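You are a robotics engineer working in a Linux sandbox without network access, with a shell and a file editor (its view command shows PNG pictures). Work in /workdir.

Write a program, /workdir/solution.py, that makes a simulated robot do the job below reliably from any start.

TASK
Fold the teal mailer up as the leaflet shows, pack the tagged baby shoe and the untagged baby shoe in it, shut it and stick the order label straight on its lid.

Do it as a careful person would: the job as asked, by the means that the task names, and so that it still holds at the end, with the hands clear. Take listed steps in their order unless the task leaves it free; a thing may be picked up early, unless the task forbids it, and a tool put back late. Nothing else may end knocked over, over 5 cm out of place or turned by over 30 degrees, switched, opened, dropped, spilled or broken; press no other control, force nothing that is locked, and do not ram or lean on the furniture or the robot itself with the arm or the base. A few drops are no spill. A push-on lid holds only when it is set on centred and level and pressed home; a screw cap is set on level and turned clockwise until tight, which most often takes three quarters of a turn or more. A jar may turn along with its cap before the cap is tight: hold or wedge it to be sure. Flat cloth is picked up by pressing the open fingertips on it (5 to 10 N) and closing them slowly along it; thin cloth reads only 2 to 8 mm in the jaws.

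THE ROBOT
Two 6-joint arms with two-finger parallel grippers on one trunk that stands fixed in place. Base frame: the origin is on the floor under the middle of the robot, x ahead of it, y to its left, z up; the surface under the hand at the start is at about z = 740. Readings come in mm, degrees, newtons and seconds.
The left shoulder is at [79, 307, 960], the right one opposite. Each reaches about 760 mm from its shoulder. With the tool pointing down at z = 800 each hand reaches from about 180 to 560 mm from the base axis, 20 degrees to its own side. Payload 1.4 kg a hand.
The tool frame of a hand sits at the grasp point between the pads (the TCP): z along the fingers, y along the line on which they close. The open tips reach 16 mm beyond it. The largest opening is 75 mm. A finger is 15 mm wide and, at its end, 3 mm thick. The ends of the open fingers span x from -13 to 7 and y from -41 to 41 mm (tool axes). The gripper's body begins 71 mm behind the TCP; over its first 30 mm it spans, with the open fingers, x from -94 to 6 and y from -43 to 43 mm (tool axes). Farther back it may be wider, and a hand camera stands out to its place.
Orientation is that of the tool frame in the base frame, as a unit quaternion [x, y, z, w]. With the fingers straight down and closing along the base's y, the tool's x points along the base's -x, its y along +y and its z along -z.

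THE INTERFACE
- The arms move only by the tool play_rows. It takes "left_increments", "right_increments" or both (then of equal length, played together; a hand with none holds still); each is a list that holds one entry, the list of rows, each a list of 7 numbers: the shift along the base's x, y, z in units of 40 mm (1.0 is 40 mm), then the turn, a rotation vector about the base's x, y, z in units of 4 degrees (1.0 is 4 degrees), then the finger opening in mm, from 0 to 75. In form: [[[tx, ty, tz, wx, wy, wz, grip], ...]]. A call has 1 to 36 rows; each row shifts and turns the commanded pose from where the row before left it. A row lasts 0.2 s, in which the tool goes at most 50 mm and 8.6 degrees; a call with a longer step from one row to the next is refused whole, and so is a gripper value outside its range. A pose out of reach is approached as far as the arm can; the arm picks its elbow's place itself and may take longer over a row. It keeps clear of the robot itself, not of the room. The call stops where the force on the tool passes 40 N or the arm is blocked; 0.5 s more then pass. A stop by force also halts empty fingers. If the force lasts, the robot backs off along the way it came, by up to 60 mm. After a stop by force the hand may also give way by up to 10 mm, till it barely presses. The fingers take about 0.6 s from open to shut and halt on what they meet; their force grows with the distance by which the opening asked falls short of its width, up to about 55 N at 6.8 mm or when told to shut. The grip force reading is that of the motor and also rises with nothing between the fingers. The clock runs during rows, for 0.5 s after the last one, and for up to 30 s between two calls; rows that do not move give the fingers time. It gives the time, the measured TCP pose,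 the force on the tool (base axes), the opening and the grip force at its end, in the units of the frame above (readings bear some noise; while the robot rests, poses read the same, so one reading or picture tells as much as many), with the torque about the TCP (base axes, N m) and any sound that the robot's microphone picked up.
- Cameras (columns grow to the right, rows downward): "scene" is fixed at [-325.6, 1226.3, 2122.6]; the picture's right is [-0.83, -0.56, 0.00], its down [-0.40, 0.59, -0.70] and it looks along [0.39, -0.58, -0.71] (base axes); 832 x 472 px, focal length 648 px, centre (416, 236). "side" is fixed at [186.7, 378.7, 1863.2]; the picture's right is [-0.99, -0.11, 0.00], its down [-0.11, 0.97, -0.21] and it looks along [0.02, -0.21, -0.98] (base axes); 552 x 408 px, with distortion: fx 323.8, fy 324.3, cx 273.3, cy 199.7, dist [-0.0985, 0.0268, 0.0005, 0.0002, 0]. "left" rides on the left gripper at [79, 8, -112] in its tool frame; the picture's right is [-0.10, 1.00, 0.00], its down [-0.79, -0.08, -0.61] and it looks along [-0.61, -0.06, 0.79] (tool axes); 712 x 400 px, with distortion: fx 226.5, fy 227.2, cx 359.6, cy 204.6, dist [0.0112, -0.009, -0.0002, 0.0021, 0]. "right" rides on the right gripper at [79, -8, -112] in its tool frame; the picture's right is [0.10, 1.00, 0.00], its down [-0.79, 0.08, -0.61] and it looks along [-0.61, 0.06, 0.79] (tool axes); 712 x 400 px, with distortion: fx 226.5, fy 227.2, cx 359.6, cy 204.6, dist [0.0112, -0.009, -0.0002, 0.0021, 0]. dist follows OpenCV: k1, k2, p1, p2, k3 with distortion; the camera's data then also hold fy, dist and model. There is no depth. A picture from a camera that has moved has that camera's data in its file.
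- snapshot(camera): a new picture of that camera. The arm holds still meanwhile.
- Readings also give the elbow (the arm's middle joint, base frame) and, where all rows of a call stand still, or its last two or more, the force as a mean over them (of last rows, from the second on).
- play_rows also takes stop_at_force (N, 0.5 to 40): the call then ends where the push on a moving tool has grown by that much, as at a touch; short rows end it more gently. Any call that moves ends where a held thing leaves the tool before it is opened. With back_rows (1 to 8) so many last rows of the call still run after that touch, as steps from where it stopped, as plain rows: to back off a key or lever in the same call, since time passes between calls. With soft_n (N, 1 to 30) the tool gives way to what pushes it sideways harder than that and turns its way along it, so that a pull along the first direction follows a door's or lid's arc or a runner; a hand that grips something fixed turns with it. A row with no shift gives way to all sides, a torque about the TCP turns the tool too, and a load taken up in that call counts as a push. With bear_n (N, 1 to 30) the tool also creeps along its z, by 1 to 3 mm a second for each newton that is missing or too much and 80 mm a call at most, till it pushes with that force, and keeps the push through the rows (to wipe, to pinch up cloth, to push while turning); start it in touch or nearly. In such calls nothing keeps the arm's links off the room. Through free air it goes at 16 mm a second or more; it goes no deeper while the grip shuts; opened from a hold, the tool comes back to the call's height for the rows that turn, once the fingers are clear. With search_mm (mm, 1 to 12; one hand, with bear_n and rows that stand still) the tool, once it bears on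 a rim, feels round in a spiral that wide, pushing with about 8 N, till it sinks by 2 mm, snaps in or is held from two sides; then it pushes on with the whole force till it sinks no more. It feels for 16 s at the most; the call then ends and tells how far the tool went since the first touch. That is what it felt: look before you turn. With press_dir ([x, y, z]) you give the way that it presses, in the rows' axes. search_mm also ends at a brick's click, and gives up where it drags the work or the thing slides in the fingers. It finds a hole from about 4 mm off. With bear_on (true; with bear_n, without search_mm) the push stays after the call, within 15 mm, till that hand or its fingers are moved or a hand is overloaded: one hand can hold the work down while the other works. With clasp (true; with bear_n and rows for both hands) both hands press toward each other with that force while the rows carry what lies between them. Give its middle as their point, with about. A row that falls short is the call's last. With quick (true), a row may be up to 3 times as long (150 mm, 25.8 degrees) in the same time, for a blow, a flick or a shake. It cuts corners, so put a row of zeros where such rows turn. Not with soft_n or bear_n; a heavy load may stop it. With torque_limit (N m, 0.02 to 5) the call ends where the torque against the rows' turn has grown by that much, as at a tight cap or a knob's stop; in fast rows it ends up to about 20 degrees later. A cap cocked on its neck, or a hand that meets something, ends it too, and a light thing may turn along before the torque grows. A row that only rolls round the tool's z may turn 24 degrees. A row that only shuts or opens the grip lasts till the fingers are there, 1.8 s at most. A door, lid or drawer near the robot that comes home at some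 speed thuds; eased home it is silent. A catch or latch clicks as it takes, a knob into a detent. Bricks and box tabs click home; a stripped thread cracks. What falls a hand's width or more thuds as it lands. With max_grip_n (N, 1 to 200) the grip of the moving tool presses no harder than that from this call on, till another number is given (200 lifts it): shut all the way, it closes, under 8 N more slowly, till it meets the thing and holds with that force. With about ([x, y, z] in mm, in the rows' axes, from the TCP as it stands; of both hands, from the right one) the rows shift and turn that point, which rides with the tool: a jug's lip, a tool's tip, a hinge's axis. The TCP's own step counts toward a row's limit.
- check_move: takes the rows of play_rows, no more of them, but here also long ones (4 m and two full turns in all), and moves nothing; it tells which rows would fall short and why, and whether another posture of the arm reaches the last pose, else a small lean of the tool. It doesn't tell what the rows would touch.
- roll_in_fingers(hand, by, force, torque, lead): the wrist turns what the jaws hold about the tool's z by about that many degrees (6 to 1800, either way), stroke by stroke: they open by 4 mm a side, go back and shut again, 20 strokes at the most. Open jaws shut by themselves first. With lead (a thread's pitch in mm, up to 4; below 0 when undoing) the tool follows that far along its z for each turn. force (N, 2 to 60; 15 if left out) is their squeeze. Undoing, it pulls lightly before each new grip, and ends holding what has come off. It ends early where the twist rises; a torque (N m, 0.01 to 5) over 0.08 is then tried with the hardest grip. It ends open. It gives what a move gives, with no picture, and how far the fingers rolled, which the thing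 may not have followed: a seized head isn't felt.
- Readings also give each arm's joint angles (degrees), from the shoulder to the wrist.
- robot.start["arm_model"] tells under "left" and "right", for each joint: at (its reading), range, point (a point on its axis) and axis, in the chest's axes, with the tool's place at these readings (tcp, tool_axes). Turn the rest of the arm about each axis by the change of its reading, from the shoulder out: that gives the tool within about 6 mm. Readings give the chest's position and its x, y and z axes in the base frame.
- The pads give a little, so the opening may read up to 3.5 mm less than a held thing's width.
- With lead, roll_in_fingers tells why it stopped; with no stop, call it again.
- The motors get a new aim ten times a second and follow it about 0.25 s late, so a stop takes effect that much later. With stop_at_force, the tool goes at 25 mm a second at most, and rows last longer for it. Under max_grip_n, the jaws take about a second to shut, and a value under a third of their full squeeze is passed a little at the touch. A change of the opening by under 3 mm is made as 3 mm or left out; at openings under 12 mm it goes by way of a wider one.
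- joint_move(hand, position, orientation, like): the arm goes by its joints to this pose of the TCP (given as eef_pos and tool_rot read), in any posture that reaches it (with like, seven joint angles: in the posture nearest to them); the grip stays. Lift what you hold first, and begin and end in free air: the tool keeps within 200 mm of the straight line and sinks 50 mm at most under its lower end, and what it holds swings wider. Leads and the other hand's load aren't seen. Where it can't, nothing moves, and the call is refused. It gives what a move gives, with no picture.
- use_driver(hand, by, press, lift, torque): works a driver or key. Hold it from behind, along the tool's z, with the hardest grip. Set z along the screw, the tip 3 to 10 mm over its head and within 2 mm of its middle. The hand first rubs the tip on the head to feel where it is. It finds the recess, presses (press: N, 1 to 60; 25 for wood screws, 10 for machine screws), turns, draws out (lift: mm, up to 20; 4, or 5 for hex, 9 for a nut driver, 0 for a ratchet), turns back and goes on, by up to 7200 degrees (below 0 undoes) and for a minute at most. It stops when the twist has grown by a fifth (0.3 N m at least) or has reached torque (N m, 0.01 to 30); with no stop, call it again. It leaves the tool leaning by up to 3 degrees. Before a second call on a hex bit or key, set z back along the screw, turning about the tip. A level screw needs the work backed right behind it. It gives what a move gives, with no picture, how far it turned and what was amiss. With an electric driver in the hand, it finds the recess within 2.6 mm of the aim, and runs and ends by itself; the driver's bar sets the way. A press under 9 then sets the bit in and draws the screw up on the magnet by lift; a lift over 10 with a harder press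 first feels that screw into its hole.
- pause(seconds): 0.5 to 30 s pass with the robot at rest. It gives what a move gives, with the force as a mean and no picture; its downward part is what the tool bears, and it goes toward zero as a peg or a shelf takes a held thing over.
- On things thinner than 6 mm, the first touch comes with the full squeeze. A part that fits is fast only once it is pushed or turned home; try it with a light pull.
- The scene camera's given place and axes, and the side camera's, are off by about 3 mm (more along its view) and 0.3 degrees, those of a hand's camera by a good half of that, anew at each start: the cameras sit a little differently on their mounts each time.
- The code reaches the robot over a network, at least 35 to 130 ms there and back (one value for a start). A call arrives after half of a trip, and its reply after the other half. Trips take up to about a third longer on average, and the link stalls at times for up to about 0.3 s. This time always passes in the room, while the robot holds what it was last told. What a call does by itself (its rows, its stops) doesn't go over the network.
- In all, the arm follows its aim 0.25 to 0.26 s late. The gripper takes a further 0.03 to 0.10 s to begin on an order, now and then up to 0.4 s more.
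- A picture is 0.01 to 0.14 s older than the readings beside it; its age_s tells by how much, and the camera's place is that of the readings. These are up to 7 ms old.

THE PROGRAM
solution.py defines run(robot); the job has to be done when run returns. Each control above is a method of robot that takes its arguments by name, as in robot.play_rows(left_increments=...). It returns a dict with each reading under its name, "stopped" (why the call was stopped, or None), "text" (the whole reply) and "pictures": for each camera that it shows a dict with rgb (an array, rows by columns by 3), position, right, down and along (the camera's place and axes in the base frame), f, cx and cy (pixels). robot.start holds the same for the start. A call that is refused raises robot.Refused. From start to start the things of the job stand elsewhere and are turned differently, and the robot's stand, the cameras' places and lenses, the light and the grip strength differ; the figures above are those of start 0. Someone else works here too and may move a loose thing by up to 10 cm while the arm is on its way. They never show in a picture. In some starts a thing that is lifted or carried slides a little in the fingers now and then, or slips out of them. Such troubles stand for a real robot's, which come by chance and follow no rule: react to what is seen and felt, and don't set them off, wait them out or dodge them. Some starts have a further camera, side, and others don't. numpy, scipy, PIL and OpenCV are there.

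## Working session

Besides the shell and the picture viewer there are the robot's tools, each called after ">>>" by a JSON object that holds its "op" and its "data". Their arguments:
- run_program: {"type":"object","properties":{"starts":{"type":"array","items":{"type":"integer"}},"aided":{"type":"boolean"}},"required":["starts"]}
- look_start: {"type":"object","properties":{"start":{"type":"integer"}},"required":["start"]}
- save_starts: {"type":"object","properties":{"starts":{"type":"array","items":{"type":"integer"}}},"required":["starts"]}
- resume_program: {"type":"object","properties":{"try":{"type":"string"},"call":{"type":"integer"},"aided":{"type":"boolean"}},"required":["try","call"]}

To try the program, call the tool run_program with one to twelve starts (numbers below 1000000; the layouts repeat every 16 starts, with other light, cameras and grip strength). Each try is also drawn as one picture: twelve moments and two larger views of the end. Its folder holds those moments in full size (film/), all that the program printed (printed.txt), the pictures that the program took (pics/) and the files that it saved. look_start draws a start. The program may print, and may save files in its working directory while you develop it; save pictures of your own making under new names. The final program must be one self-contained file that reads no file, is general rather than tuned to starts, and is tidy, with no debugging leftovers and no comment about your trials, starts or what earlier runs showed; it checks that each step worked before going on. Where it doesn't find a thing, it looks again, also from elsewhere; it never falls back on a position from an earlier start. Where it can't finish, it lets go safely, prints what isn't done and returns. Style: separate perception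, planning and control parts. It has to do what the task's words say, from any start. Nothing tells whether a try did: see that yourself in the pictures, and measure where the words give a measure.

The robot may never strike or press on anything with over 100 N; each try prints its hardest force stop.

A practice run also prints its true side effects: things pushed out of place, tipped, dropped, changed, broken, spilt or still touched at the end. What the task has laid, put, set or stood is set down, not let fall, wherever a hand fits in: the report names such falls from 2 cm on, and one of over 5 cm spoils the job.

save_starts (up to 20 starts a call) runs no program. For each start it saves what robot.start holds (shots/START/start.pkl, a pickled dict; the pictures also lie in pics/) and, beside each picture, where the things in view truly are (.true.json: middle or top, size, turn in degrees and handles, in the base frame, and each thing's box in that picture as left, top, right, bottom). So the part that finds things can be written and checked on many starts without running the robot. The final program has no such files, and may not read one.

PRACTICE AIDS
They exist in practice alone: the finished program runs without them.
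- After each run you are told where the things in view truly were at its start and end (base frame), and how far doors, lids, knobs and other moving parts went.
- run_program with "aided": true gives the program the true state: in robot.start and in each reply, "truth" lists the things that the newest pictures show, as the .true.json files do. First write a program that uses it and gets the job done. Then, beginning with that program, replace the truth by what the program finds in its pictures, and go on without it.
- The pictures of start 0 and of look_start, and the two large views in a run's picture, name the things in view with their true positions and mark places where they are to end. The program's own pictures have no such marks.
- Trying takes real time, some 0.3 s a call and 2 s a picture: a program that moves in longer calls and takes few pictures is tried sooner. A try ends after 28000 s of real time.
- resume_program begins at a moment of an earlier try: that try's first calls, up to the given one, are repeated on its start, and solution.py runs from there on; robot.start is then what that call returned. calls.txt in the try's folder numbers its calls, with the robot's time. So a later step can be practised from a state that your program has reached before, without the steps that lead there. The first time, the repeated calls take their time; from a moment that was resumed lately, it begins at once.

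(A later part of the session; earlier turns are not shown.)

```bash
cd /workdir; cat src/f_job.py
```

```text
# =============================================================================
# The job
# =============================================================================

class Job(Worker):
    """The steps. Each starts from what it sees and raises Failed unless it sees or feels that it worked."""

    TRIES = 5

    def __init__(self, robot):
        super().__init__(robot)
        self.sessions = []
        self.stances = {}
        self.stance = self.lid_side = self.lid = self.label_grip = self.carried = None

    # ----- Getting to know the room and the arms -----

    def picture_from(self, hand, way):
        """A picture from a waypoint, or from as near to it as the hand gets."""
        with contextlib.suppress(Failed):
            self.travel(hand, way)
            self.rig.grip(hand, way.opening, rows=1)
        return self.rig.snapshot(hand)

    def look_round(self, what, find, pictures=None):
        """Looks from more and more places until the thing is found."""
        pictures = pictures or [self.rig.snapshot(camera) for camera in ("scene", *HANDS)]
        found = find(pictures)
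        for hand, way in viewpoints():
            if found is None:
                pictures.append(self.picture_from(hand, way))
                found = find(pictures)
        check(found is not None, f"{what} is not in sight")
        return found

    def find_mailer(self):
        pictures = [self.rig.develop(camera, self.rig.robot.start) for camera in ("scene", *HANDS)]
        for picture in pictures[1:]:
            calibrate_fingers(self.rig.models[picture.camera], [picture])
        self.mailer = Mailer(self.look_round("the mailer", find_blank, pictures))

    def calibrate(self, heights, count):
        """Learns the arms' errors from views of the blank; a first and a last view show whether it lay still."""
        first, second = HANDS
        self.rest(second)
        pictures = [self.rig.snapshot(second)]
        for hand in HANDS:
            self.rest(OTHER[hand])
            for way in calibration_ways(self.rig.models[hand], self.rig.develop(hand, self.rig.robot.start),
                                        self.mailer.frame, self.obstacles(), heights, count, self.rig[hand].aim):
                pictures.append(self.picture_from(hand, way))
        pictures.append(self.rig.snapshot(first))
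        views = [(picture, *view) for picture in pictures if (view := view_of_blank(picture, self.mailer.frame))]
        check(views, "the blank's outline is not to be seen")
        seen = views[-1][0].pose @ invert(views[-1][1])
        self.mailer = Mailer(planar(*seen[:2, 3], heading(seen)))
        check(all(sum(view[0].camera == hand for view in views) >= 3 for hand in HANDS), "too few views of the blank")
        models = copy.deepcopy(self.rig.models)
        frame, misfit = calibrate_arms(models, self.sessions + [(self.mailer.frame, views)])
        check(misfit < 4.0, "the views of the blank do not agree")
        self.sessions.append((frame, views))
        self.mailer = Mailer(frame)
        for hand, model in self.rig.models.items():
            own = [view[0] for view in views if view[0].camera == hand]
            model.adopt(models[hand].params)
            calibrate_fingers(model, own)
            self.rig.gains[hand] = np.median([picture.gain for picture in own], axis=0)

    def survey_room(self):
        pictures = [self.picture_from(hand, way) for hand in HANDS[::-1] for way in (outward_way(hand), rest_way(hand))]
        pictures.append(self.rig.snapshot("scene"))
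        earlier = [view[0] for view in self.sessions[-1][1]]
        for picture in earlier:
            picture.register(self.rig.models)
        outline, leaflet_foot = find_table(pictures + earlier)
        label = self.look_round("the label", lambda seen: find_feeder(seen, outline), pictures)
        self.room = Room(outline, leaflet_foot, label)
        self.find_loose_shoes(2, pictures)

    def find_loose_shoes(self, count, pictures=None):
        def find(seen):
            shoes = [shoe for shoe in find_shoes(seen, self.room.outline, 2) if not self.is_packed(shoe)]
            return shoes[:count] if len(shoes) >= count else None

        self.room.shoes = self.look_round("a shoe", find, pictures)

    def is_packed(self, shoe):
        inside = (np.abs(apply(invert(self.mailer.frame), shoe[:3, 3])[:2]) < (SIDE_X, WALL_Y)).all()
        return inside and self.mailer.folds["left inner"] > 60

    # ----- Bringing the mailer where the hands can work on it -----

    def choose_flat_stance(self):
        def effort(side):
            distance, angle = gap(self.mailer.frame, stances[side].frame)
            return stances[side].least + distance / 40 + angle / 8

        stances = {side: Stance(first_folds(side) + [BackWall(side)], self.mailer, FACING_AWAY + 90 * SIDE[side],
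                                self.room, self.rig.models) for side in HANDS}
        self.lid_side = min(HANDS, key=effort)
        self.stances["blank"] = stances[self.lid_side]

    def choose_box_stances(self):
        self.stances |= plan_stances(EARS + OUTER_WALLS + INNER_WALLS + [Packing(self.room.shoes)], self.mailer,
                                     FACING_AWAY, self.room, self.rig.models)

    def choose_closing_stance(self):
        options = []
        for cost, grip in plan_label_grips(self.room.label, self.room, self.rig.models):
            for lid in Lid(grip.helper), Lid(grip.hand):
                if not options or cost < min(option[0] for option in options) - 10:
                    stance = Stance([lid, grip], self.mailer, FACING_AWAY, self.room, self.rig.models)
                    options.append((cost + stance.least, grip, lid, stance))
        _, self.label_grip, self.lid, self.stances["lid"] = min(options, key=lambda option: option[0])

    def take_stance(self, name):
        """Moves the mailer, and any shoe in its way, until it lies about as well as planned for a move."""
        stance = self.stances[name]
        tolerance = 40.0 if stance is self.stance else 10.0
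        for moves in range(8):
            if stance.cost(self.mailer.frame) < stance.least + (6 + 5 * moves if moves else tolerance):
                self.stance = stance
                return self.clear_shoes(stance.room_needed())
            route = plan_route(self.mailer, stance.frame, self.room)
            self.clear_shoes(np.vstack([stance.room_needed(), room_on_route(self.mailer, route)]))
            (self.carry if self.mailer.folds["front"] > 55 else self.slide)(route)
        raise Failed("the mailer will not go where the hands can work on it")

    def clear_shoes(self, needed):
        for index, shoe in enumerate(self.room.shoes):
            if Blocks([shoe_box(shoe)]).clearance(needed) < 12:
                spots = plan_parking(shoe, self.room.shoe_boxes(without=shoe), needed, self.room, self.rig.models)
                grip = self.pick_shoe(index, spots)
                self.put_shoe(grip, spots[grip.hand])
                self.room.shoes.insert(index, spots[grip.hand])

    def slide(self, route):
        stroke = plan_stroke(route, self.room, self.rig.models)
        for hand in HANDS:
            self.travel(hand, stroke.way(hand, 0).lifted(70))
        if self.look(*HANDS) > 25:
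            return
        self.rig.move([(100, {hand: [stroke.way(hand, 0).lifted(20)] for hand in HANDS}),
                       (50, {hand: stroke.landing(hand) for hand in HANDS}),
                       (90, {hand: stroke.sliding(hand) for hand in HANDS})])
        self.mailer = self.mailer.moved_to(stroke.goal)
        self.look(*HANDS)

    def carry(self, route):
        """Draws the mailer along by its front wall."""
        hand, astride, frames = plan_carry(self.mailer, route, self.room, self.rig.models)
        self.rest(OTHER[hand])
        self.approach(hand, astride.lifted(60), doubtful={"front": (50, 92)})
        self.work(hand, (80, astride))
        self.pinch(hand, "the front wall")
        self.go(hand, (100, *[astride.opened(0).on(frame) for frame in frames]))
        self.mailer = self.mailer.moved_to(frames[-1])
        self.rig.settle(hand, within=3, tries=1)
        self.rig.grip(hand, astride.opening)
        self.work(hand, (120, astride.lifted(70)))
        self.look(hand)

    def pinch(self, hand, what):
        check(0.6 < self.rig.grip(hand, 0, max_grip_n=200) < 5, f"{what} is not between the fingers")

    # ----- Folding -----

    def raise_edge(self, flap):
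        """Prises a flap up until its edge stays clear of the table; gives the flap's slope."""
        hand, holder = flap.hand, flap.holder
        self.approach(hand, flap.hover, holder, flap.doubtful)
        for attempt in range(4):
            if flap.slope(self.mailer) < flap.ENOUGH:
                overhangs = self.room.support(apply(self.mailer.frame, flap.edge)) < 3
                self.work(holder.hand, (60, holder.braced(3 * flap.inward)))
                landing = flap.landing(overhangs, attempt)
                self.work(hand, (120, landing[0].lifted(20)), (60, landing[0].lifted(4)), (30, *landing),
                          (20, *flap.catching(overhangs, attempt)))
                radius = np.clip(flap.radius(self.in_mailer(hand)), flap.length - 6, flap.length + 6)
                self.work(hand, (40, *flap.lifting(radius)), (100, *flap.leaving(radius)))
                self.work(holder.hand, (60, holder.braced(0 * Z)))
                self.expect(flap.prised)
                self.look(hand, doubtful=flap.doubtful)
        check(flap.slope(self.mailer) >= flap.ENOUGH, "the edge slips off the finger")
        return flap.slope(self.mailer)

    def fold_flap(self, number):
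        flap = first_folds(self.lid_side)[number]
        self.take_stance("blank")
        start = min(self.raise_edge(flap), 80)
        behind = flap.behind(start)[0]
        self.work(flap.hand, (120, behind.lifted(40)), (70, behind), (45, *flap.sweeping(start)),
                  (100, *flap.returning()))
        self.expect({flap.name: flap.rest})
        self.look(flap.hand, doubtful={flap.name: (-3, 105)})
        check(self.mailer.folds[flap.name] > flap.rest - 14, "it has sprung back")

    def fold_back_wall(self):
        move = BackWall(self.lid_side)
        self.take_stance("blank")

        def astride():
            return move.way(self.mailer.folds["back"], self.mailer.folds["lid"], 0, 32)

        self.approach(move.hand, astride().lifted(70), move.holder, {"back": (0, 80), "lid": (-80, 0)})
        self.rig.settle(move.hand)
        self.work(move.hand, (80, astride()))
        self.pinch(move.hand, "the wing")
        self.work(move.hand, (60, *move.folding(self.mailer.folds["back"])), (80, *move.returning()))
        self.rig.grip(move.hand, 40)
        self.work(move.hand, (100, move.returning()[-1].opened(40).lifted(70)))
        self.expect(move.RESULT)
        self.look(move.hand, doubtful={"back": (0, 90), "lid": (-90, 0)})
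        check(self.mailer.folds["back"] > 46, "it has sprung back")

    def fold_ear(self, ear):
        hand = ear.hand
        self.take_stance(ear.name)

        def astride():
            return ear.astride(self.mailer.folds[ear.wall], self.mailer.folds[ear.name])

        self.approach(hand, astride()[0].lifted(60), ear.holder)
        opened, shut = astride()
        self.work(hand, (80, opened), (40, shut))
        self.pinch(hand, "the ear")
        self.work(hand, (100, *ear.twisting(self.mailer.folds[ear.name]), *ear.returning()))
        self.rig.grip(hand, 36, rows=2)
        self.work(hand, (120, ear.returning()[-1].opened(36).lifted(60)))
        self.expect({ear.name: 81})
        self.look(hand, doubtful={ear.name: (-15, 95)})
        check(self.mailer.folds[ear.name] > 62, "it has sprung back")

    def raise_outer_wall(self, wall):
        hand = wall.hand
        self.take_stance(wall.name)
        self.raise_edge(wall)
        shape = side_shape(self.mailer, hand)
        self.work(hand, (100, *wall.reaching(*shape)), (50, *wall.gathering(*shape)))
        self.pinch(hand, "the inner wall")
        raising = wall.raising(shape[0])
        self.work(hand, (65, *raising))
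        self.rig.grip(hand, 30, rows=2)
        self.work(hand, (120, raising[-1].opened(30).lifted(35), wall.viewpoint))
        self.expect(wall.result)
        self.look(hand, doubtful={wall.name: (0, 80)})
        check(self.mailer.folds[wall.name] > 38, "it has sprung back")

    def hold_walls_upright(self, move):
        hand = move.hand
        self.approach(hand, move.pinch(90, 54, wall=72), doubtful={"front": (55, 92)})
        self.work(hand, (100, move.pinch(opening=54, wall=self.mailer.folds["front"])), (40, move.pinch(opening=8)))
        self.pinch(hand, "the front wall")
        self.work(hand, (40, move.pinch(), move.pinch(force=7)))
        self.expect({"front": 90} | {f"{side} front ear": 87 for side in HANDS})
        self.approach(move.helper, move.on_ear(30).lifted(70), doubtful={"back": (44, 90)})
        lean = 93 - self.mailer.folds["back"]
        self.work(move.helper, (120, move.on_ear(lean).lifted(15)))
        self.rig.settle(move.helper)
        self.work(move.helper, (30, *move.drawing(max(lean, 18))))
        self.work(move.helper, (40, *move.bearing(self.in_mailer(move.helper))))
        self.expect({"back": 91} | {f"{side} back ear": 87 for side in HANDS})
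        self.work(hand, (120, move.pinch(), *[move.pinch(opening=20)] * 2, move.pinch(110, 20)))

    def lock_side(self, wall):
        hand, clicks = wall.hand, self.rig.clicks
        self.take_stance(wall.name)
        if wall.uprights:
            self.hold_walls_upright(wall.uprights)
        self.approach(hand, wall.hover, wall.holder, {f"{hand} outer": (15, 75)})
        shape = side_shape(self.mailer, hand)
        self.work(hand, (120, *wall.reaching(*shape)), (50, *wall.raising(*shape)), (40, *wall.rolling()))
        for squeeze, force in ((7, 18), (4, 26), (25, 26)):
            if self.rig.clicks < clicks + 2:
                self.work(hand, (30, *[wall.clamp()] * 4), max_grip_n=200)
                self.rig.grip(hand, 0, rows=2, max_grip_n=squeeze)
                self.work(hand, (30, wall.clamp(6), wall.clamp(force)))
        self.work(hand, (100, wall.astride(13, 6), *[wall.astride(13, 18)] * 2, wall.astride(85, 18)), max_grip_n=200)
        if self.rig.clicks < clicks + 2:
            self.expect({f"{hand} outer": 54, f"{hand} top": 42, f"{hand} inner": 48})
            self.approach(hand, wall.hover, doubtful={f"{hand} outer": (12, 90), f"{hand} inner": (0, 100)})
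            raise Failed("the tabs did not click into their slots")
        self.expect(wall.result)

    # ----- Packing -----

    def pick_shoe(self, index, spots):
        """Takes a shoe up; gives the grip."""
        for _ in range(4):
            shoe = self.room.shoes[index]
            obstacles = Blocks(STAND + self.room.fixtures() + self.room.shoe_boxes(without=shoe) + self.mailer.boxes())
            grip = plan_shoe_grip(shoe, spots, obstacles, self.rig.models)
            self.rest(OTHER[grip.hand])
            self.travel(grip.hand, grip.take(shoe).lifted(80))
            others = [other for other in self.room.shoes if other is not shoe]
            seen = find_shoe_near(self.rig.snapshot(grip.hand), shoe, others)
            if seen is None or self.is_packed(seen):
                self.find_loose_shoes(len(self.room.shoes))
                continue
            self.room.shoes[index] = seen
            if np.dot(gap(seen, shoe), (1, 1)) > 25:
                continue
            self.go(grip.hand, (100, grip.take(seen).lifted(45)), (70, grip.take(seen)))
            self.rig.grip(grip.hand, 0, rows=6, max_grip_n=18)
            self.go(grip.hand, (80, grip.take(seen).opened(0).lifted(35)))
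            if self.holds_shoe(grip.hand):
                self.carried = (grip, self.room.shoes.pop(index))
                self.loads[grip.hand] = grip.load()
                return grip
            self.rig.grip(grip.hand, grip.OPENING, max_grip_n=200)
        raise Failed("the shoe will not be picked up")

    def holds_shoe(self, hand):
        return 15 < self.rig[hand].width < 60

    def put_shoe(self, grip, spot, height=35.0):
        hand, put = grip.hand, grip.put(spot)
        self.travel(hand, put.lifted(height))
        self.rig.settle(hand)
        if self.holds_shoe(hand):
            self.go(hand, (70, put.lifted(10)), (40, put))
        self.carried = None
        del self.loads[hand]
        if not self.holds_shoe(hand):
            self.rig.grip(hand, grip.OPENING, max_grip_n=200)
            self.find_loose_shoes(len(self.room.shoes) + 1)
            raise Failed("the shoe has slipped out")
        opening = self.rig[hand].width + 8
        self.rig.grip(hand, opening, max_grip_n=200)
        self.go(hand, (90, put.opened(opening).lifted(height + 25)))

    def let_go(self):
        """A shoe that is still in a hand is put back first."""
        if self.carried:
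            grip, origin = self.carried
            with contextlib.suppress(Failed):
                self.put_shoe(grip, origin)
                self.room.shoes.append(origin)
        super().let_go()

    def pack_shoe(self, y):
        self.take_stance("shoes")
        index = int(np.argmin([gap(shoe, self.mailer.frame)[0] for shoe in self.room.shoes]))
        grip = self.pick_shoe(index, box_spots(self.mailer.frame, y))
        self.travel(grip.hand, grip.put(box_spots(self.mailer.frame, y)[grip.hand]).lifted(80))
        self.look(grip.hand)
        self.put_shoe(grip, box_spots(self.mailer.frame, y)[grip.hand], 80)
        if not shoe_lies_at(self.rig.snapshot(grip.hand), self.mailer.frame @ shift(y=y)):
            self.find_loose_shoes(len(self.room.shoes) + 1)
            raise Failed("the shoe is not in the box")

    # ----- Shutting and labelling -----

    def raise_lid(self):
        lid = self.lid
        hand, helper = lid.hand, lid.helper
        self.approach(helper, lid.pinch(85, 30), doubtful={"lid": (-80, 60)})
        self.rig.settle(helper, within=2)
        self.work(helper, (60, lid.pinch(opening=30)))
        self.pinch(helper, "the front wall")
        self.work(helper, (40, lid.pinch(force=4)))
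        ajar = max(lid.UPRIGHT, lid.ajar(self.mailer))
        self.travel(hand, lid.push(ajar, share=0, off=14, aside=100).on(self.mailer.frame))
        self.work(hand, (100, lid.push(ajar, share=0, off=14)), (70, *lid.raising(ajar)))
        self.work(helper, (100, *lid.unpinching()))
        self.expect({"lid": 90 - lid.UPRIGHT})
        check(self.look(helper, doubtful={"lid": (-40, 30)}) < 25, "the mailer has slid away")

    def shut_lid(self):
        lid = self.lid
        hand, helper = lid.hand, lid.helper
        self.take_stance("lid")
        self.raise_lid()
        ajar = min(lid.UPRIGHT + 5, lid.ajar(self.mailer))
        self.work(helper, (120, lid.guide(ajar, 88, off=25)))
        self.rig.move([(40, {who: [way.on(self.mailer.frame) for way in ways] for who, ways in lid.tucking(ajar).items()})])
        self.work(hand, (30, *lid.closing()))
        self.expect(lid.RESULT)
        height = apply(self.in_mailer(hand), TIP)[2]
        self.work(hand, (30, lid.push(0, share=0), lid.push(0, share=0, off=15)), (100, lid.push(0, share=0, off=60)))
        self.look(*HANDS, doubtful={"lid": (-20, 93)})
        check(height < BOX_HEIGHT + 7 and self.mailer.folds["lid"] > 74, "the lid does not go down")

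    def pick_label(self):
        grip = self.label_grip
        hand = grip.hand
        for _ in range(3):
            expected = self.room.label
            self.travel(hand, grip.hover().on(expected))
            self.rig.settle(hand, within=1)
            seen = find_label([self.rig.snapshot(hand)], expected)
            self.room.label = seen if seen is not None else self.look_round(
                "the label", lambda pictures: find_feeder(pictures, self.room.outline))
            if seen is not None and np.dot(gap(seen, expected), (1, 1)) < 20:
                break
        else:
            raise Failed("the label is not where it seemed to be")
        self.go(hand, (50, grip.pinch()), frame=self.room.label)
        self.rig.settle(hand, within=1)
        self.rig.grip(hand, 0, rows=4, max_grip_n=200)
        self.go(hand, (50, *grip.peeling()), frame=self.room.label)
        check(self.label_in_hand() is not None, "the label is not between the fingers")
        self.loads[hand] = grip.load()

    def label_in_hand(self):
        """The label's frame in the tool's frame, or None."""
        tool = self.rig[self.label_grip.hand].tool
        seen = find_label([self.rig.snapshot(self.label_grip.hand)], tool @ self.label_grip.label_in_tool(), 12.0)
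        return None if seen is None else invert(tool) @ seen

    def stick_label(self):
        grip = self.label_grip
        hand, steady, press = grip.hand, grip.steadying(), grip.press(0, 15, 12)
        self.approach(grip.helper, steady.hover)
        self.bear_down(steady)
        laying = [way.on(LABEL_PLACE) for way in grip.laying()]
        self.travel(hand, laying[0].lifted(25).on(self.mailer.frame))
        self.rig.settle(hand, within=1)
        self.look(*HANDS)
        self.work(hand, (30, *laying))
        self.work(grip.helper, (50, steady.landing[0], steady.landing[0].lifted(8), press.landing[0].lifted(8),
                                *press.landing))
        frame = self.mailer.frame @ LABEL_PLACE
        del self.loads[hand]
        self.go(hand, (40, *grip.unsticking()), (20, grip.withdrawing()[0]), (50, grip.withdrawing()[1]), frame=frame)

    def smooth_label(self):
        """Dabs the label down all over, which also presses the lid home, and looks at both."""
        grip, hand = self.label_grip, self.label_grip.helper
        self.rest(grip.hand)
        self.approach(hand, grip.press(0, 0, 0).hover, doubtful={"lid": (60, 93)})
        for spot in ((0, 33), (-18, 5), (18, 5), (0, -10), (-17, -32), (17, -32)):
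            dab = grip.press(*spot, 8)
            self.work(hand, (80, dab.landing[0].lifted(10 + 120 * cosd(min(90, self.mailer.folds["lid"])))),
                      (40, *dab.landing, dab.landing[0].lifted(10)))
        self.work(hand, (100, dab.hover.lifted(30)))
        self.expect(Lid.RESULT)
        self.look(hand, doubtful={"lid": (60, 93)})
        check(self.mailer.folds["lid"] > 85, "the lid has come up again")
        check(find_label([self.rig.snapshot(hand)], self.mailer.frame @ LABEL_PLACE) is not None,
              "the label is not on the lid")

    def withdraw(self):
        for hand in HANDS:
            self.rest(hand)

    STEPS = (
        ("find the mailer", find_mailer),
        ("calibrate the arms", calibrate, (150, 205), 5),
        ("survey the table", survey_room),
        ("choose a place for the blank", choose_flat_stance),
        ("lay the blank ready", take_stance, "blank"),
        ("calibrate the arms again", calibrate, (70, 130), 6),
        ("fold the front wall", fold_flap, 0),
        ("fold the first lid wing", fold_flap, 1),
        ("fold the second lid wing", fold_flap, 2),
        ("fold the tuck flap", fold_flap, 3),
        ("fold the back wall", fold_back_wall),
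        ("choose places for the box", choose_box_stances),
        ("turn the mailer", take_stance, EARS[0].name),
        ("fold the right front ear", fold_ear, EARS[0]),
        ("fold the right back ear", fold_ear, EARS[1]),
        ("fold the left front ear", fold_ear, EARS[2]),
        ("fold the left back ear", fold_ear, EARS[3]),
        ("raise the right outer wall", raise_outer_wall, OUTER_WALLS[0]),
        ("raise the left outer wall", raise_outer_wall, OUTER_WALLS[1]),
        ("lock the right side", lock_side, INNER_WALLS[0]),
        ("lock the left side", lock_side, INNER_WALLS[1]),
        ("pack the first shoe", pack_shoe, Packing.ROWS[0]),
        ("pack the second shoe", pack_shoe, Packing.ROWS[1]),
        ("choose a place for shutting", choose_closing_stance),
        ("set the box ready", take_stance, "lid"),
        ("shut the lid", shut_lid),
        ("take the label", pick_label),
        ("stick the label on", stick_label),
        ("press the label and the lid down", smooth_label),
        ("withdraw the hands", withdraw))

    def persist(self, name, step, *arguments):
        """Tries a step several times, letting go in between; tells whether it was done."""
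        for _ in range(self.TRIES):
            try:
                step(self, *arguments)
                return True
            except (Failed, self.rig.robot.Refused) as trouble:
                print(f"Trouble trying to {name}: {trouble}.")
                self.let_go()
        return False


def run(robot):
    job = Job(robot)
    for number, step in enumerate(Job.STEPS):
        if not job.persist(*step):
            print("Not done:", "; ".join(name for name, *_ in Job.STEPS[number:]) + ".")
            return
    print("The mailer is folded, packed, shut and labelled.")
```

```bash
cd /workdir; cat src/e_control.py src/b_mailer.py
```

```text
# =============================================================================
# Control
# =============================================================================

def check(condition, trouble):
    if not condition:
        raise Failed(trouble)


def pushing_torque(hand, way):
    """Joint torques for a push, lessened where the soft joints would trail the command too far."""
    q = inverse(hand, way.tool)
    torque = joint_torque(hand, q, way.point, way.push)
    lead = gap(forward(hand, q), forward(hand, q + torque / Arm.STIFFNESS))[0]
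    return torque * min(1.0, Arm.LONGEST_LEAD / (lead + 1e-6))


class Arm:
    """What is known of one arm: its model, its readings and what it was last told."""

    FRICTION = np.array([0.3, 0.4, 0.35, 0.38, 0.44, 0.38])
    FRICTION_PER_LOAD = np.array([0.04, 0.055, 0.06, 0.15, 0.25, 0.15])
    STIFFNESS = np.radians([80.0, 80.0, 80.0, 10.0, 10.0, 10.0])
    LONGEST_LEAD = 92.0

    def __init__(self, hand, start):
        self.hand = hand
        self.reading = start
        tool = pose(np.array(start["arm_model"][hand]["tool_axes"]).T, start[hand + "_eef_pos"])
        self.model = ArmModel(hand, invert(tool) @ Picture(hand, start["pictures"][hand], {}).pose)
        self.opening = min(75.0, self.width)
        self.rebase()
        self.unsure = False

    def read_pose(self):
        return pose(Rotation.from_quat(self.reading[self.hand + "_tool_rot"]).as_matrix(),
                    self.reading[self.hand + "_eef_pos"])

    def posture(self):
        q = inverse(self.hand, self.read_pose())
        return q, gravity_torque(self.hand, q), q - inverse(self.hand, self.command)

    @property
    def tool(self):
        """Where the fingers truly are."""
        return self.model.tool(self.posture())

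    @property
    def goal(self):
        """Where the fingers were last sent."""
        return self.model.tool_at(self.aim)

    @property
    def width(self):
        return self.reading[self.hand + "_width"]

    @property
    def force(self):
        return np.array(self.reading[self.hand + "_force"])

    def command_for(self, q, opening, torque):
        """Commanded pose that sends the joints to q with this torque, their friction made up for."""
        self.slack = np.clip(self.slack + (q - self.aim) / 0.2, -1, 1)
        self.trim = self.trim * np.exp(-np.abs(q - self.aim) / 8)
        self.aim, self.opening, self.torque = q, opening, torque
        friction = self.FRICTION + self.FRICTION_PER_LOAD * np.abs(torque - gravity_torque(self.hand, q))
        wanted = q + friction * self.slack + self.trim + torque / self.STIFFNESS
        return forward(self.hand, np.clip(wanted, JOINT_RANGE[:, 0] + 0.5, JOINT_RANGE[:, 1] - 0.5))

    def row_to(self, command):
        step = (command[:3, 3] - self.command[:3, 3]) / 40
        twist = spin_vector(command[:3, :3] @ self.command[:3, :3].T) / 4
        self.command = command
        return [float(v) for v in (*step, *twist, np.clip(self.opening, 0, 75))]

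    def rebase(self):
        """After a stop the robot's command is about where the arm stands."""
        self.command, self.unsure = self.read_pose(), True
        self.aim = self.posture()[0]
        self.trim, self.slack, self.torque = np.zeros((3, 6))


class Rig:
    """Both arms: moves through true poses, and pictures with true camera poses."""

    def __init__(self, robot):
        self.robot = robot
        self.arms = {hand: Arm(hand, robot.start) for hand in HANDS}
        self.models = {hand: arm.model for hand, arm in self.arms.items()}
        self.gains = {}
        self.clicks = 0

    def __getitem__(self, hand):
        return self.arms[hand]

    def take(self, reply):
        for arm in self.arms.values():
            arm.reading = reply
        self.clicks += str(reply.get("heard", "")).count("click")
        return reply

    def develop(self, camera, reply):
        picture = Picture(camera, reply["pictures"][camera],
                          {hand: (arm.posture(), arm.width) for hand, arm in self.arms.items()})
        picture.register(self.models)
        gain = self.gains[camera] if camera in self.gains else white_balance(picture)
        if gain is not None:
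            picture.gain = gain
        return picture

    def snapshot(self, camera):
        return self.develop(camera, self.robot.snapshot(camera=camera))

    def play(self, tracks, **options):
        """Plays lists of (joint angles, opening, torque), one per hand.

        Any stop relaxes both arms, so the idle one is told its push again. A card that slides
        out from between the jaws is no reason to stop: the rest of the track is played."""
        idle = {hand: [(arm.aim, arm.opening, arm.torque)] for hand, arm in self.arms.items()
                if hand not in tracks and arm.torque.any()}
        rows, steps = {hand: [] for hand in tracks}, []
        for index, step in enumerate(zip(*tracks.values())):
            legs = {hand: (self[hand].command, self[hand].command_for(*aim)) for hand, aim in zip(tracks, step)}
            count = int(np.ceil((np.array([gap(*leg) for leg in legs.values()]) / (49.0, 8.5)).max() + 1e-9))
            for hand, leg in legs.items():
                rows[hand] += [self[hand].row_to(blend(*leg, (i + 1) / count)) for i in range(count)]
            steps += [index] * count
        for first in range(0, len(steps), 36):
            batch = {hand + "_increments": [rows[hand][first:first + 36]] for hand in rows}
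            reply = self.take(self.robot.play_rows(**batch, **options))
            if reply["stopped"] or "out of reach" in reply["text"]:
                for hand in HANDS if reply["stopped"] else tracks:
                    self[hand].rebase()
                row = re.search(r"row (\d+).*held thing", reply["stopped"] or "")
                if not row:
                    raise Failed(f"a move was cut short ({reply['stopped'] or 'out of reach'})")
                if idle:
                    self.play(idle)
                done = steps[min(first + int(row.group(1)), len(steps) - 1)]
                return self.play({hand: track[done:] for hand, track in tracks.items()}, **options)

    def move(self, legs, **options):
        """Plays legs, each a speed (mm/s) and a list of waypoints for each hand; the hands keep in step."""
        tracks = {hand: [] for hand in legs[0][1]}
        last = {hand: (self[hand].goal, self[hand].opening, self[hand].torque) for hand in tracks}
        for speed, paths in legs:
            for ways in zip(*paths.values()):
                ends = {hand: (way.tool, way.opening, pushing_torque(hand, way)) for hand, way in zip(paths, ways)}
                gaps = np.array([(*gap(last[hand][0], ends[hand][0]),
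                                  np.abs((ends[hand][2] - last[hand][2]) / Arm.STIFFNESS).max())
                                 for hand in paths]).max(axis=0)
                count = int(max(1, np.ceil(gaps / (0.2 * speed, min(6.0, 0.08 * speed), 1.5)).max()))
                for hand, t in itertools.product(paths, np.arange(1, count + 1) / count):
                    tool = blend(last[hand][0], ends[hand][0], t)
                    q = self.models[hand].reach(tool)
                    if np.dot(gap(tool, self.models[hand].tool_at(q)), (1, 1)) > 25:
                        raise Failed(f"the {hand} hand cannot reach where it is needed")
                    tracks[hand].append((q, *(a + t * (b - a) for a, b in zip(last[hand][1:], ends[hand][1:]))))
                last = ends
        self.play(tracks, **options)

    def grip(self, hand, opening, rows=3, **options):
        self.play({hand: [(self[hand].aim, opening, self[hand].torque)] * rows}, **options)
        return self[hand].width

    def settle(self, *hands, within=1.5, tries=3):
        """Trims the commands of free hands until they rest where they were sent."""
        for _ in range(tries):
            off = [self[hand] for hand in hands if gap(self[hand].tool, self[hand].goal)[0] > within]
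            if not off:
                break
            for arm in off:
                error = arm.aim - arm.posture()[0]
                behind = error * arm.slack > 0
                arm.trim = np.clip(arm.trim + np.where(behind, 0.9, 0.3) * error, -2.0, 2.0)
                arm.slack = np.where(np.abs(error) > 0.12, np.sign(error), arm.slack)
            self.play({arm.hand: [(arm.aim, arm.opening, arm.torque)] for arm in off})

    def find_command(self, hand):
        """A free hand arrives from either side; the mean of where it stops tells what the robot's command is."""
        arm, reached = self[hand], []
        aim, arm.trim = arm.aim, np.zeros(6)
        for sign in (1, -1):
            self.play({hand: [(aim + sign * off, arm.opening, np.zeros(6)) for off in (3, 3, 2, 1, 0, 0)]})
            reached.append(arm.posture()[0])
        found, meant = forward(hand, np.mean(reached, axis=0)), forward(hand, aim)
        arm.command = pose(found[:3, :3] @ meant[:3, :3].T @ arm.command[:3, :3],
                           arm.command[:3, 3] + found[:3, 3] - meant[:3, 3])


NO_LOAD = np.zeros((0, 4))


class Worker:
    """The robot together with what it knows of the mailer and the room."""

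    def __init__(self, robot):
        self.rig = Rig(robot)
        self.mailer, self.room = None, Room()
        self.presses, self.loads = {}, {}

    def obstacles(self):
        return Blocks([TABLE] + STAND + self.room.fixtures() + self.room.shoe_boxes()
                      + (self.mailer.boxes() if self.mailer else []))

    def here(self, hand):
        return Way(self.rig[hand].goal, self.rig[hand].opening)

    def in_mailer(self, hand):
        """Where a hand truly is, in the mailer's frame."""
        return invert(self.mailer.frame) @ self.rig[hand].tool

    def go(self, hand, *legs, frame=np.eye(4), **options):
        """Follows legs, each a speed and the waypoints, which lie in the given frame."""
        self.rig.move([(speed, {hand: [way.on(frame) for way in ways]}) for speed, *ways in legs], **options)

    def work(self, hand, *legs, **options):
        self.go(hand, *legs, frame=self.mailer.frame, **options)

    def travel(self, hand, way, make_way=True):
        """Goes to a waypoint through free air; the other hand makes way if it is idle."""
        arm, other = self.rig[hand], self.rig[OTHER[hand]]
        if arm.unsure:
            arm.unsure = False
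            self.rest(hand, make_way)
            self.rig.find_command(hand)
        if arm.torque.any():
            self.go(hand, (100, self.here(hand)), (60, self.here(hand).lifted(12)))
        self.presses.pop(hand, None)
        steps, gap_to_other = plan_travel(arm.model, self.here(hand), way, self.obstacles(),
                                          spheres_at(other.hand, self.here(other.hand)), self.loads.get(hand, NO_LOAD))
        check(np.dot(gap(arm.model.tool_at(steps[-1][0]), way.tool), (1, 0.6)) < 25,
              f"the {hand} hand cannot reach where it is needed")
        if gap_to_other < 20 and make_way and not other.torque.any() and not self.is_resting(other.hand):
            self.rest(other.hand, make_way=False)
            return self.travel(hand, way, make_way=False)
        check(gap_to_other > -3 or self.is_resting(hand, way), "the arms are in each other's way")
        self.rig.play({hand: [(q, opening, np.zeros(6)) for q, opening in steps]})

    def is_resting(self, hand, way=None):
        return gap((way or self.here(hand)).tool, rest_way(hand).tool)[0] < 30

    def rest(self, hand, make_way=True):
        if not self.is_resting(hand):
            self.travel(hand, rest_way(hand).opened(0 if hand in self.loads else 75), make_way)

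    def look(self, *hands, doubtful=None):
        """Brings the mailer's model up to date from the hands' cameras; gives how far the mailer had moved."""
        tracker = MailerTracker([self.rig.snapshot(hand) for hand in hands])
        before, doubtful = self.mailer, doubtful or {}
        found = tracker.fit(before, doubtful)
        if not tracker.explains(*found):
            found = max(found, tracker.fit(tracker.find_again(before), doubtful), key=lambda fit: tracker.score(fit[0]))
        if not tracker.explains(*found):
            raise Failed("the mailer does not look as it should")
        self.mailer = found[0]
        return np.dot(gap(before.frame, self.mailer.frame), (1, 2))

    def expect(self, folds):
        self.mailer = self.mailer.with_folds(folds)

    def approach(self, hand, way, holder=None, doubtful=None):
        """Brings a hand to a waypoint at the mailer and the holder down on it, and looks whether it has moved."""
        self.travel(hand, way.on(self.mailer.frame))
        lands = holder is not None and not np.array_equal(self.presses.get(holder.hand), holder.spot)
        if lands:
            self.travel(holder.hand, holder.hover.on(self.mailer.frame))
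        if self.look(hand, *[OTHER[hand]] * lands, doubtful=doubtful) > 25:
            raise Failed("the mailer was not where it had been")
        if lands:
            self.bear_down(holder)
            self.look(hand)

    def bear_down(self, press):
        self.work(press.hand, (100, press.landing[0].lifted(15)), (40, *press.landing))
        self.presses[press.hand] = press.spot

    def let_go(self):
        """Both hands relax, open a little unless they carry something, and rise clear."""
        for hand in sorted(HANDS, key=lambda hand: self.rig[hand].torque.any()):
            arm = self.rig[hand]
            try:
                if hand not in self.loads:
                    self.rig.play({hand: [(arm.posture()[0], min(75.0, arm.width + 14), np.zeros(6))] * 3},
                                  max_grip_n=200)
                self.rest(hand)
            except Failed as trouble:
                print(f"The {hand} hand could not withdraw: {trouble}.")
        self.presses.clear()


# =============================================================================
# The things
# =============================================================================

# The mailer's frame lies at the middle of its base, x to its right, y toward the lid.
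CARD = 1.7
WALL_Y, WALL_H = 62.0, 58.1
SIDE_X, TOP_X, INNER_X, INNER_END = 85.9, 143.9, 148.6, 205.5
EAR_X, EAR_END = 83.3, 140.8
LID_Y, TUCK_Y, TUCK_END = 120.1, 241.8, 294.8
WING_X, WING_END = 77.4, 127.5

_FRONT = [(0, -108.8), (4.5, -109.7), (8.2, -112.2), (10.6, -115.8), (11.5, -120.1), (EAR_X, -120.1)]
_EAR = [(EAR_X, 118.9), (117, 116.4), (EAR_END, 103.1), (EAR_END, 64.0)]
_INNER = [(INNER_X, -59.7), (INNER_END, -56.9), (INNER_END, 56.9), (INNER_X, 59.7)]
_WING = [(80, 121.5), (95.6, 129.5), (107.6, 141.3), (118.9, 158.1), (WING_END, 175.3), (WING_END, 220),
         (WING_X, 237.8)]
_TUCK = [(73.4, TUCK_Y), (73.4, 273), (71, 283), (64.4, 290.9), (53, TUCK_END), (0, TUCK_END)]


def mirrored(half):
    """A symmetric outline from its right half, counter-clockwise."""
    half = np.array(half, float)
    return np.vstack([half, (half * (-1, 1))[::-1][half[::-1, 0] > 0]])


BLANK_OUTLINE = mirrored(_FRONT + [(x, -y) for x, y in _EAR] + [(TOP_X, -WALL_Y)] + _INNER + [(TOP_X, WALL_Y)]
                         + _EAR[::-1] + _WING + _TUCK)


def _panels():
    """Name -> (parent, a point on the crease, the way the flat panel runs from it, corners)."""
    panels = {
        "base": (None, (0, 0), (0, 0), mirrored([(SIDE_X, -WALL_Y), (SIDE_X, WALL_Y)])),
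        "front": ("base", (0, -WALL_Y), (0, -1), mirrored(_FRONT + [(EAR_X, -WALL_Y)])),
        "back": ("base", (0, WALL_Y), (0, 1), mirrored([(EAR_X, WALL_Y), (EAR_X, LID_Y)])),
        "lid": ("back", (0, LID_Y), (0, 1), mirrored([(WING_X, LID_Y), (WING_X, TUCK_Y)])),
        "tuck": ("lid", (0, TUCK_Y), (0, 1), mirrored(_TUCK))}
    ear = np.array(_EAR + [(EAR_X, 64.0)])
    halves = {
        "front ear": ("front", EAR_X, (ear * (1, -1))),
        "back ear": ("back", EAR_X, ear[::-1]),
        "outer": ("base", SIDE_X, [(SIDE_X, -WALL_Y), (TOP_X, -WALL_Y), (TOP_X, WALL_Y), (SIDE_X, WALL_Y)]),
        "top": ("outer", TOP_X, [(TOP_X, -60.0), (INNER_X, -59.7), (INNER_X, 59.7), (TOP_X, 60.0)]),
        "inner": ("top", INNER_X, _INNER),
        "wing": ("lid", WING_X, [(WING_X, 121.5)] + _WING)}
    for hand in HANDS:
        sign = -SIDE[hand]
        for name, (parent, x, corners) in halves.items():
            parent = parent if parent in panels else f"{hand} {parent}"
            panels[f"{hand} {name}"] = (parent, (sign * x, 0), (sign, 0), (np.array(corners) * (sign, 1))[::sign])
    return panels


PANELS = _panels()
PANEL_CORNERS = [raised(panel[3], CARD / 2) for panel in PANELS.values()]


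class Mailer:
    """Where the mailer lies and how far each of its creases is folded."""

    def __init__(self, frame, folds=None):
        self.frame = frame
        self.folds = dict.fromkeys(PANELS, 0.0) | (folds or {})

    def with_folds(self, folds):
        return Mailer(self.frame, self.folds | folds)

    def frames(self):
        """For each panel the pose that takes its place in the flat blank to the room."""
        frames = {None: self.frame}
        for name, (parent, crease, run, _) in PANELS.items():
            frames[name] = frames[parent] @ turn((run[1], -run[0], 0), self.folds[name], (*crease, CARD / 2))
        return np.array([frames[name] for name in PANELS])

    def polygons(self):
        return [apply(frame, corners) for frame, corners in zip(self.frames(), PANEL_CORNERS)]

    def boxes(self):
        return [(frame, corners.min(0) - Z, corners.max(0) + Z) for frame, corners in zip(self.frames(), PANEL_CORNERS)]

    def moved_to(self, frame):
        return Mailer(frame, self.folds)


SHOE_LENGTH, SHOE_WIDTH, SHOE_HEIGHT = 111.0, 41.0, 41.0

# The label's frame lies at its middle, y along its long side, away from the end that overhangs the feeder.
LABEL_WIDTH, LABEL_LENGTH, LABEL_ON_LID = 60.0, 85.0, (19.0, 0.0)
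FEEDER_HEIGHT = 75.0
FEEDER_TOP = rectangle(-60, 60, -18, 100)
LEAFLET_LEAN = 25.0


def shoe_box(frame):
    half = np.array([SHOE_LENGTH, SHOE_WIDTH]) / 2
    return frame, (*-half, 0), (*half, SHOE_HEIGHT)


class Room:
    """What stands on the table, and where the table ends; until that is seen, anything may stand anywhere."""

    def __init__(self, outline=None, leaflet_foot=640.0, label=None, shoes=()):
        self.outline, self.leaflet_foot, self.label, self.shoes = outline, leaflet_foot, label, list(shoes)

    def support(self, point):
        """How far a point lies inside the table's edge."""
        return cv2.pointPolygonTest(self.outline, (float(point[0]), float(point[1])), True)

    def fixtures(self):
        leaflet = (shift(self.leaflet_foot, 0, TABLE_Z) @ turn(Y, LEAFLET_LEAN), (0, -900, -50), (300, 900, 380))
        if self.label is None:
            return [leaflet, (shift(z=TABLE_Z), (0, -2000, 0), (2000, 2000, FEEDER_HEIGHT + 20))]
        return [leaflet, (self.label, (*FEEDER_TOP[0], -FEEDER_HEIGHT), (*FEEDER_TOP[2], 0)),
                (self.label, (-LABEL_WIDTH / 2, -LABEL_LENGTH / 2, -2), (LABEL_WIDTH / 2, 0, 3))]

    def shoe_boxes(self, without=None):
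        return [shoe_box(frame) for frame in self.shoes if frame is not without]
```

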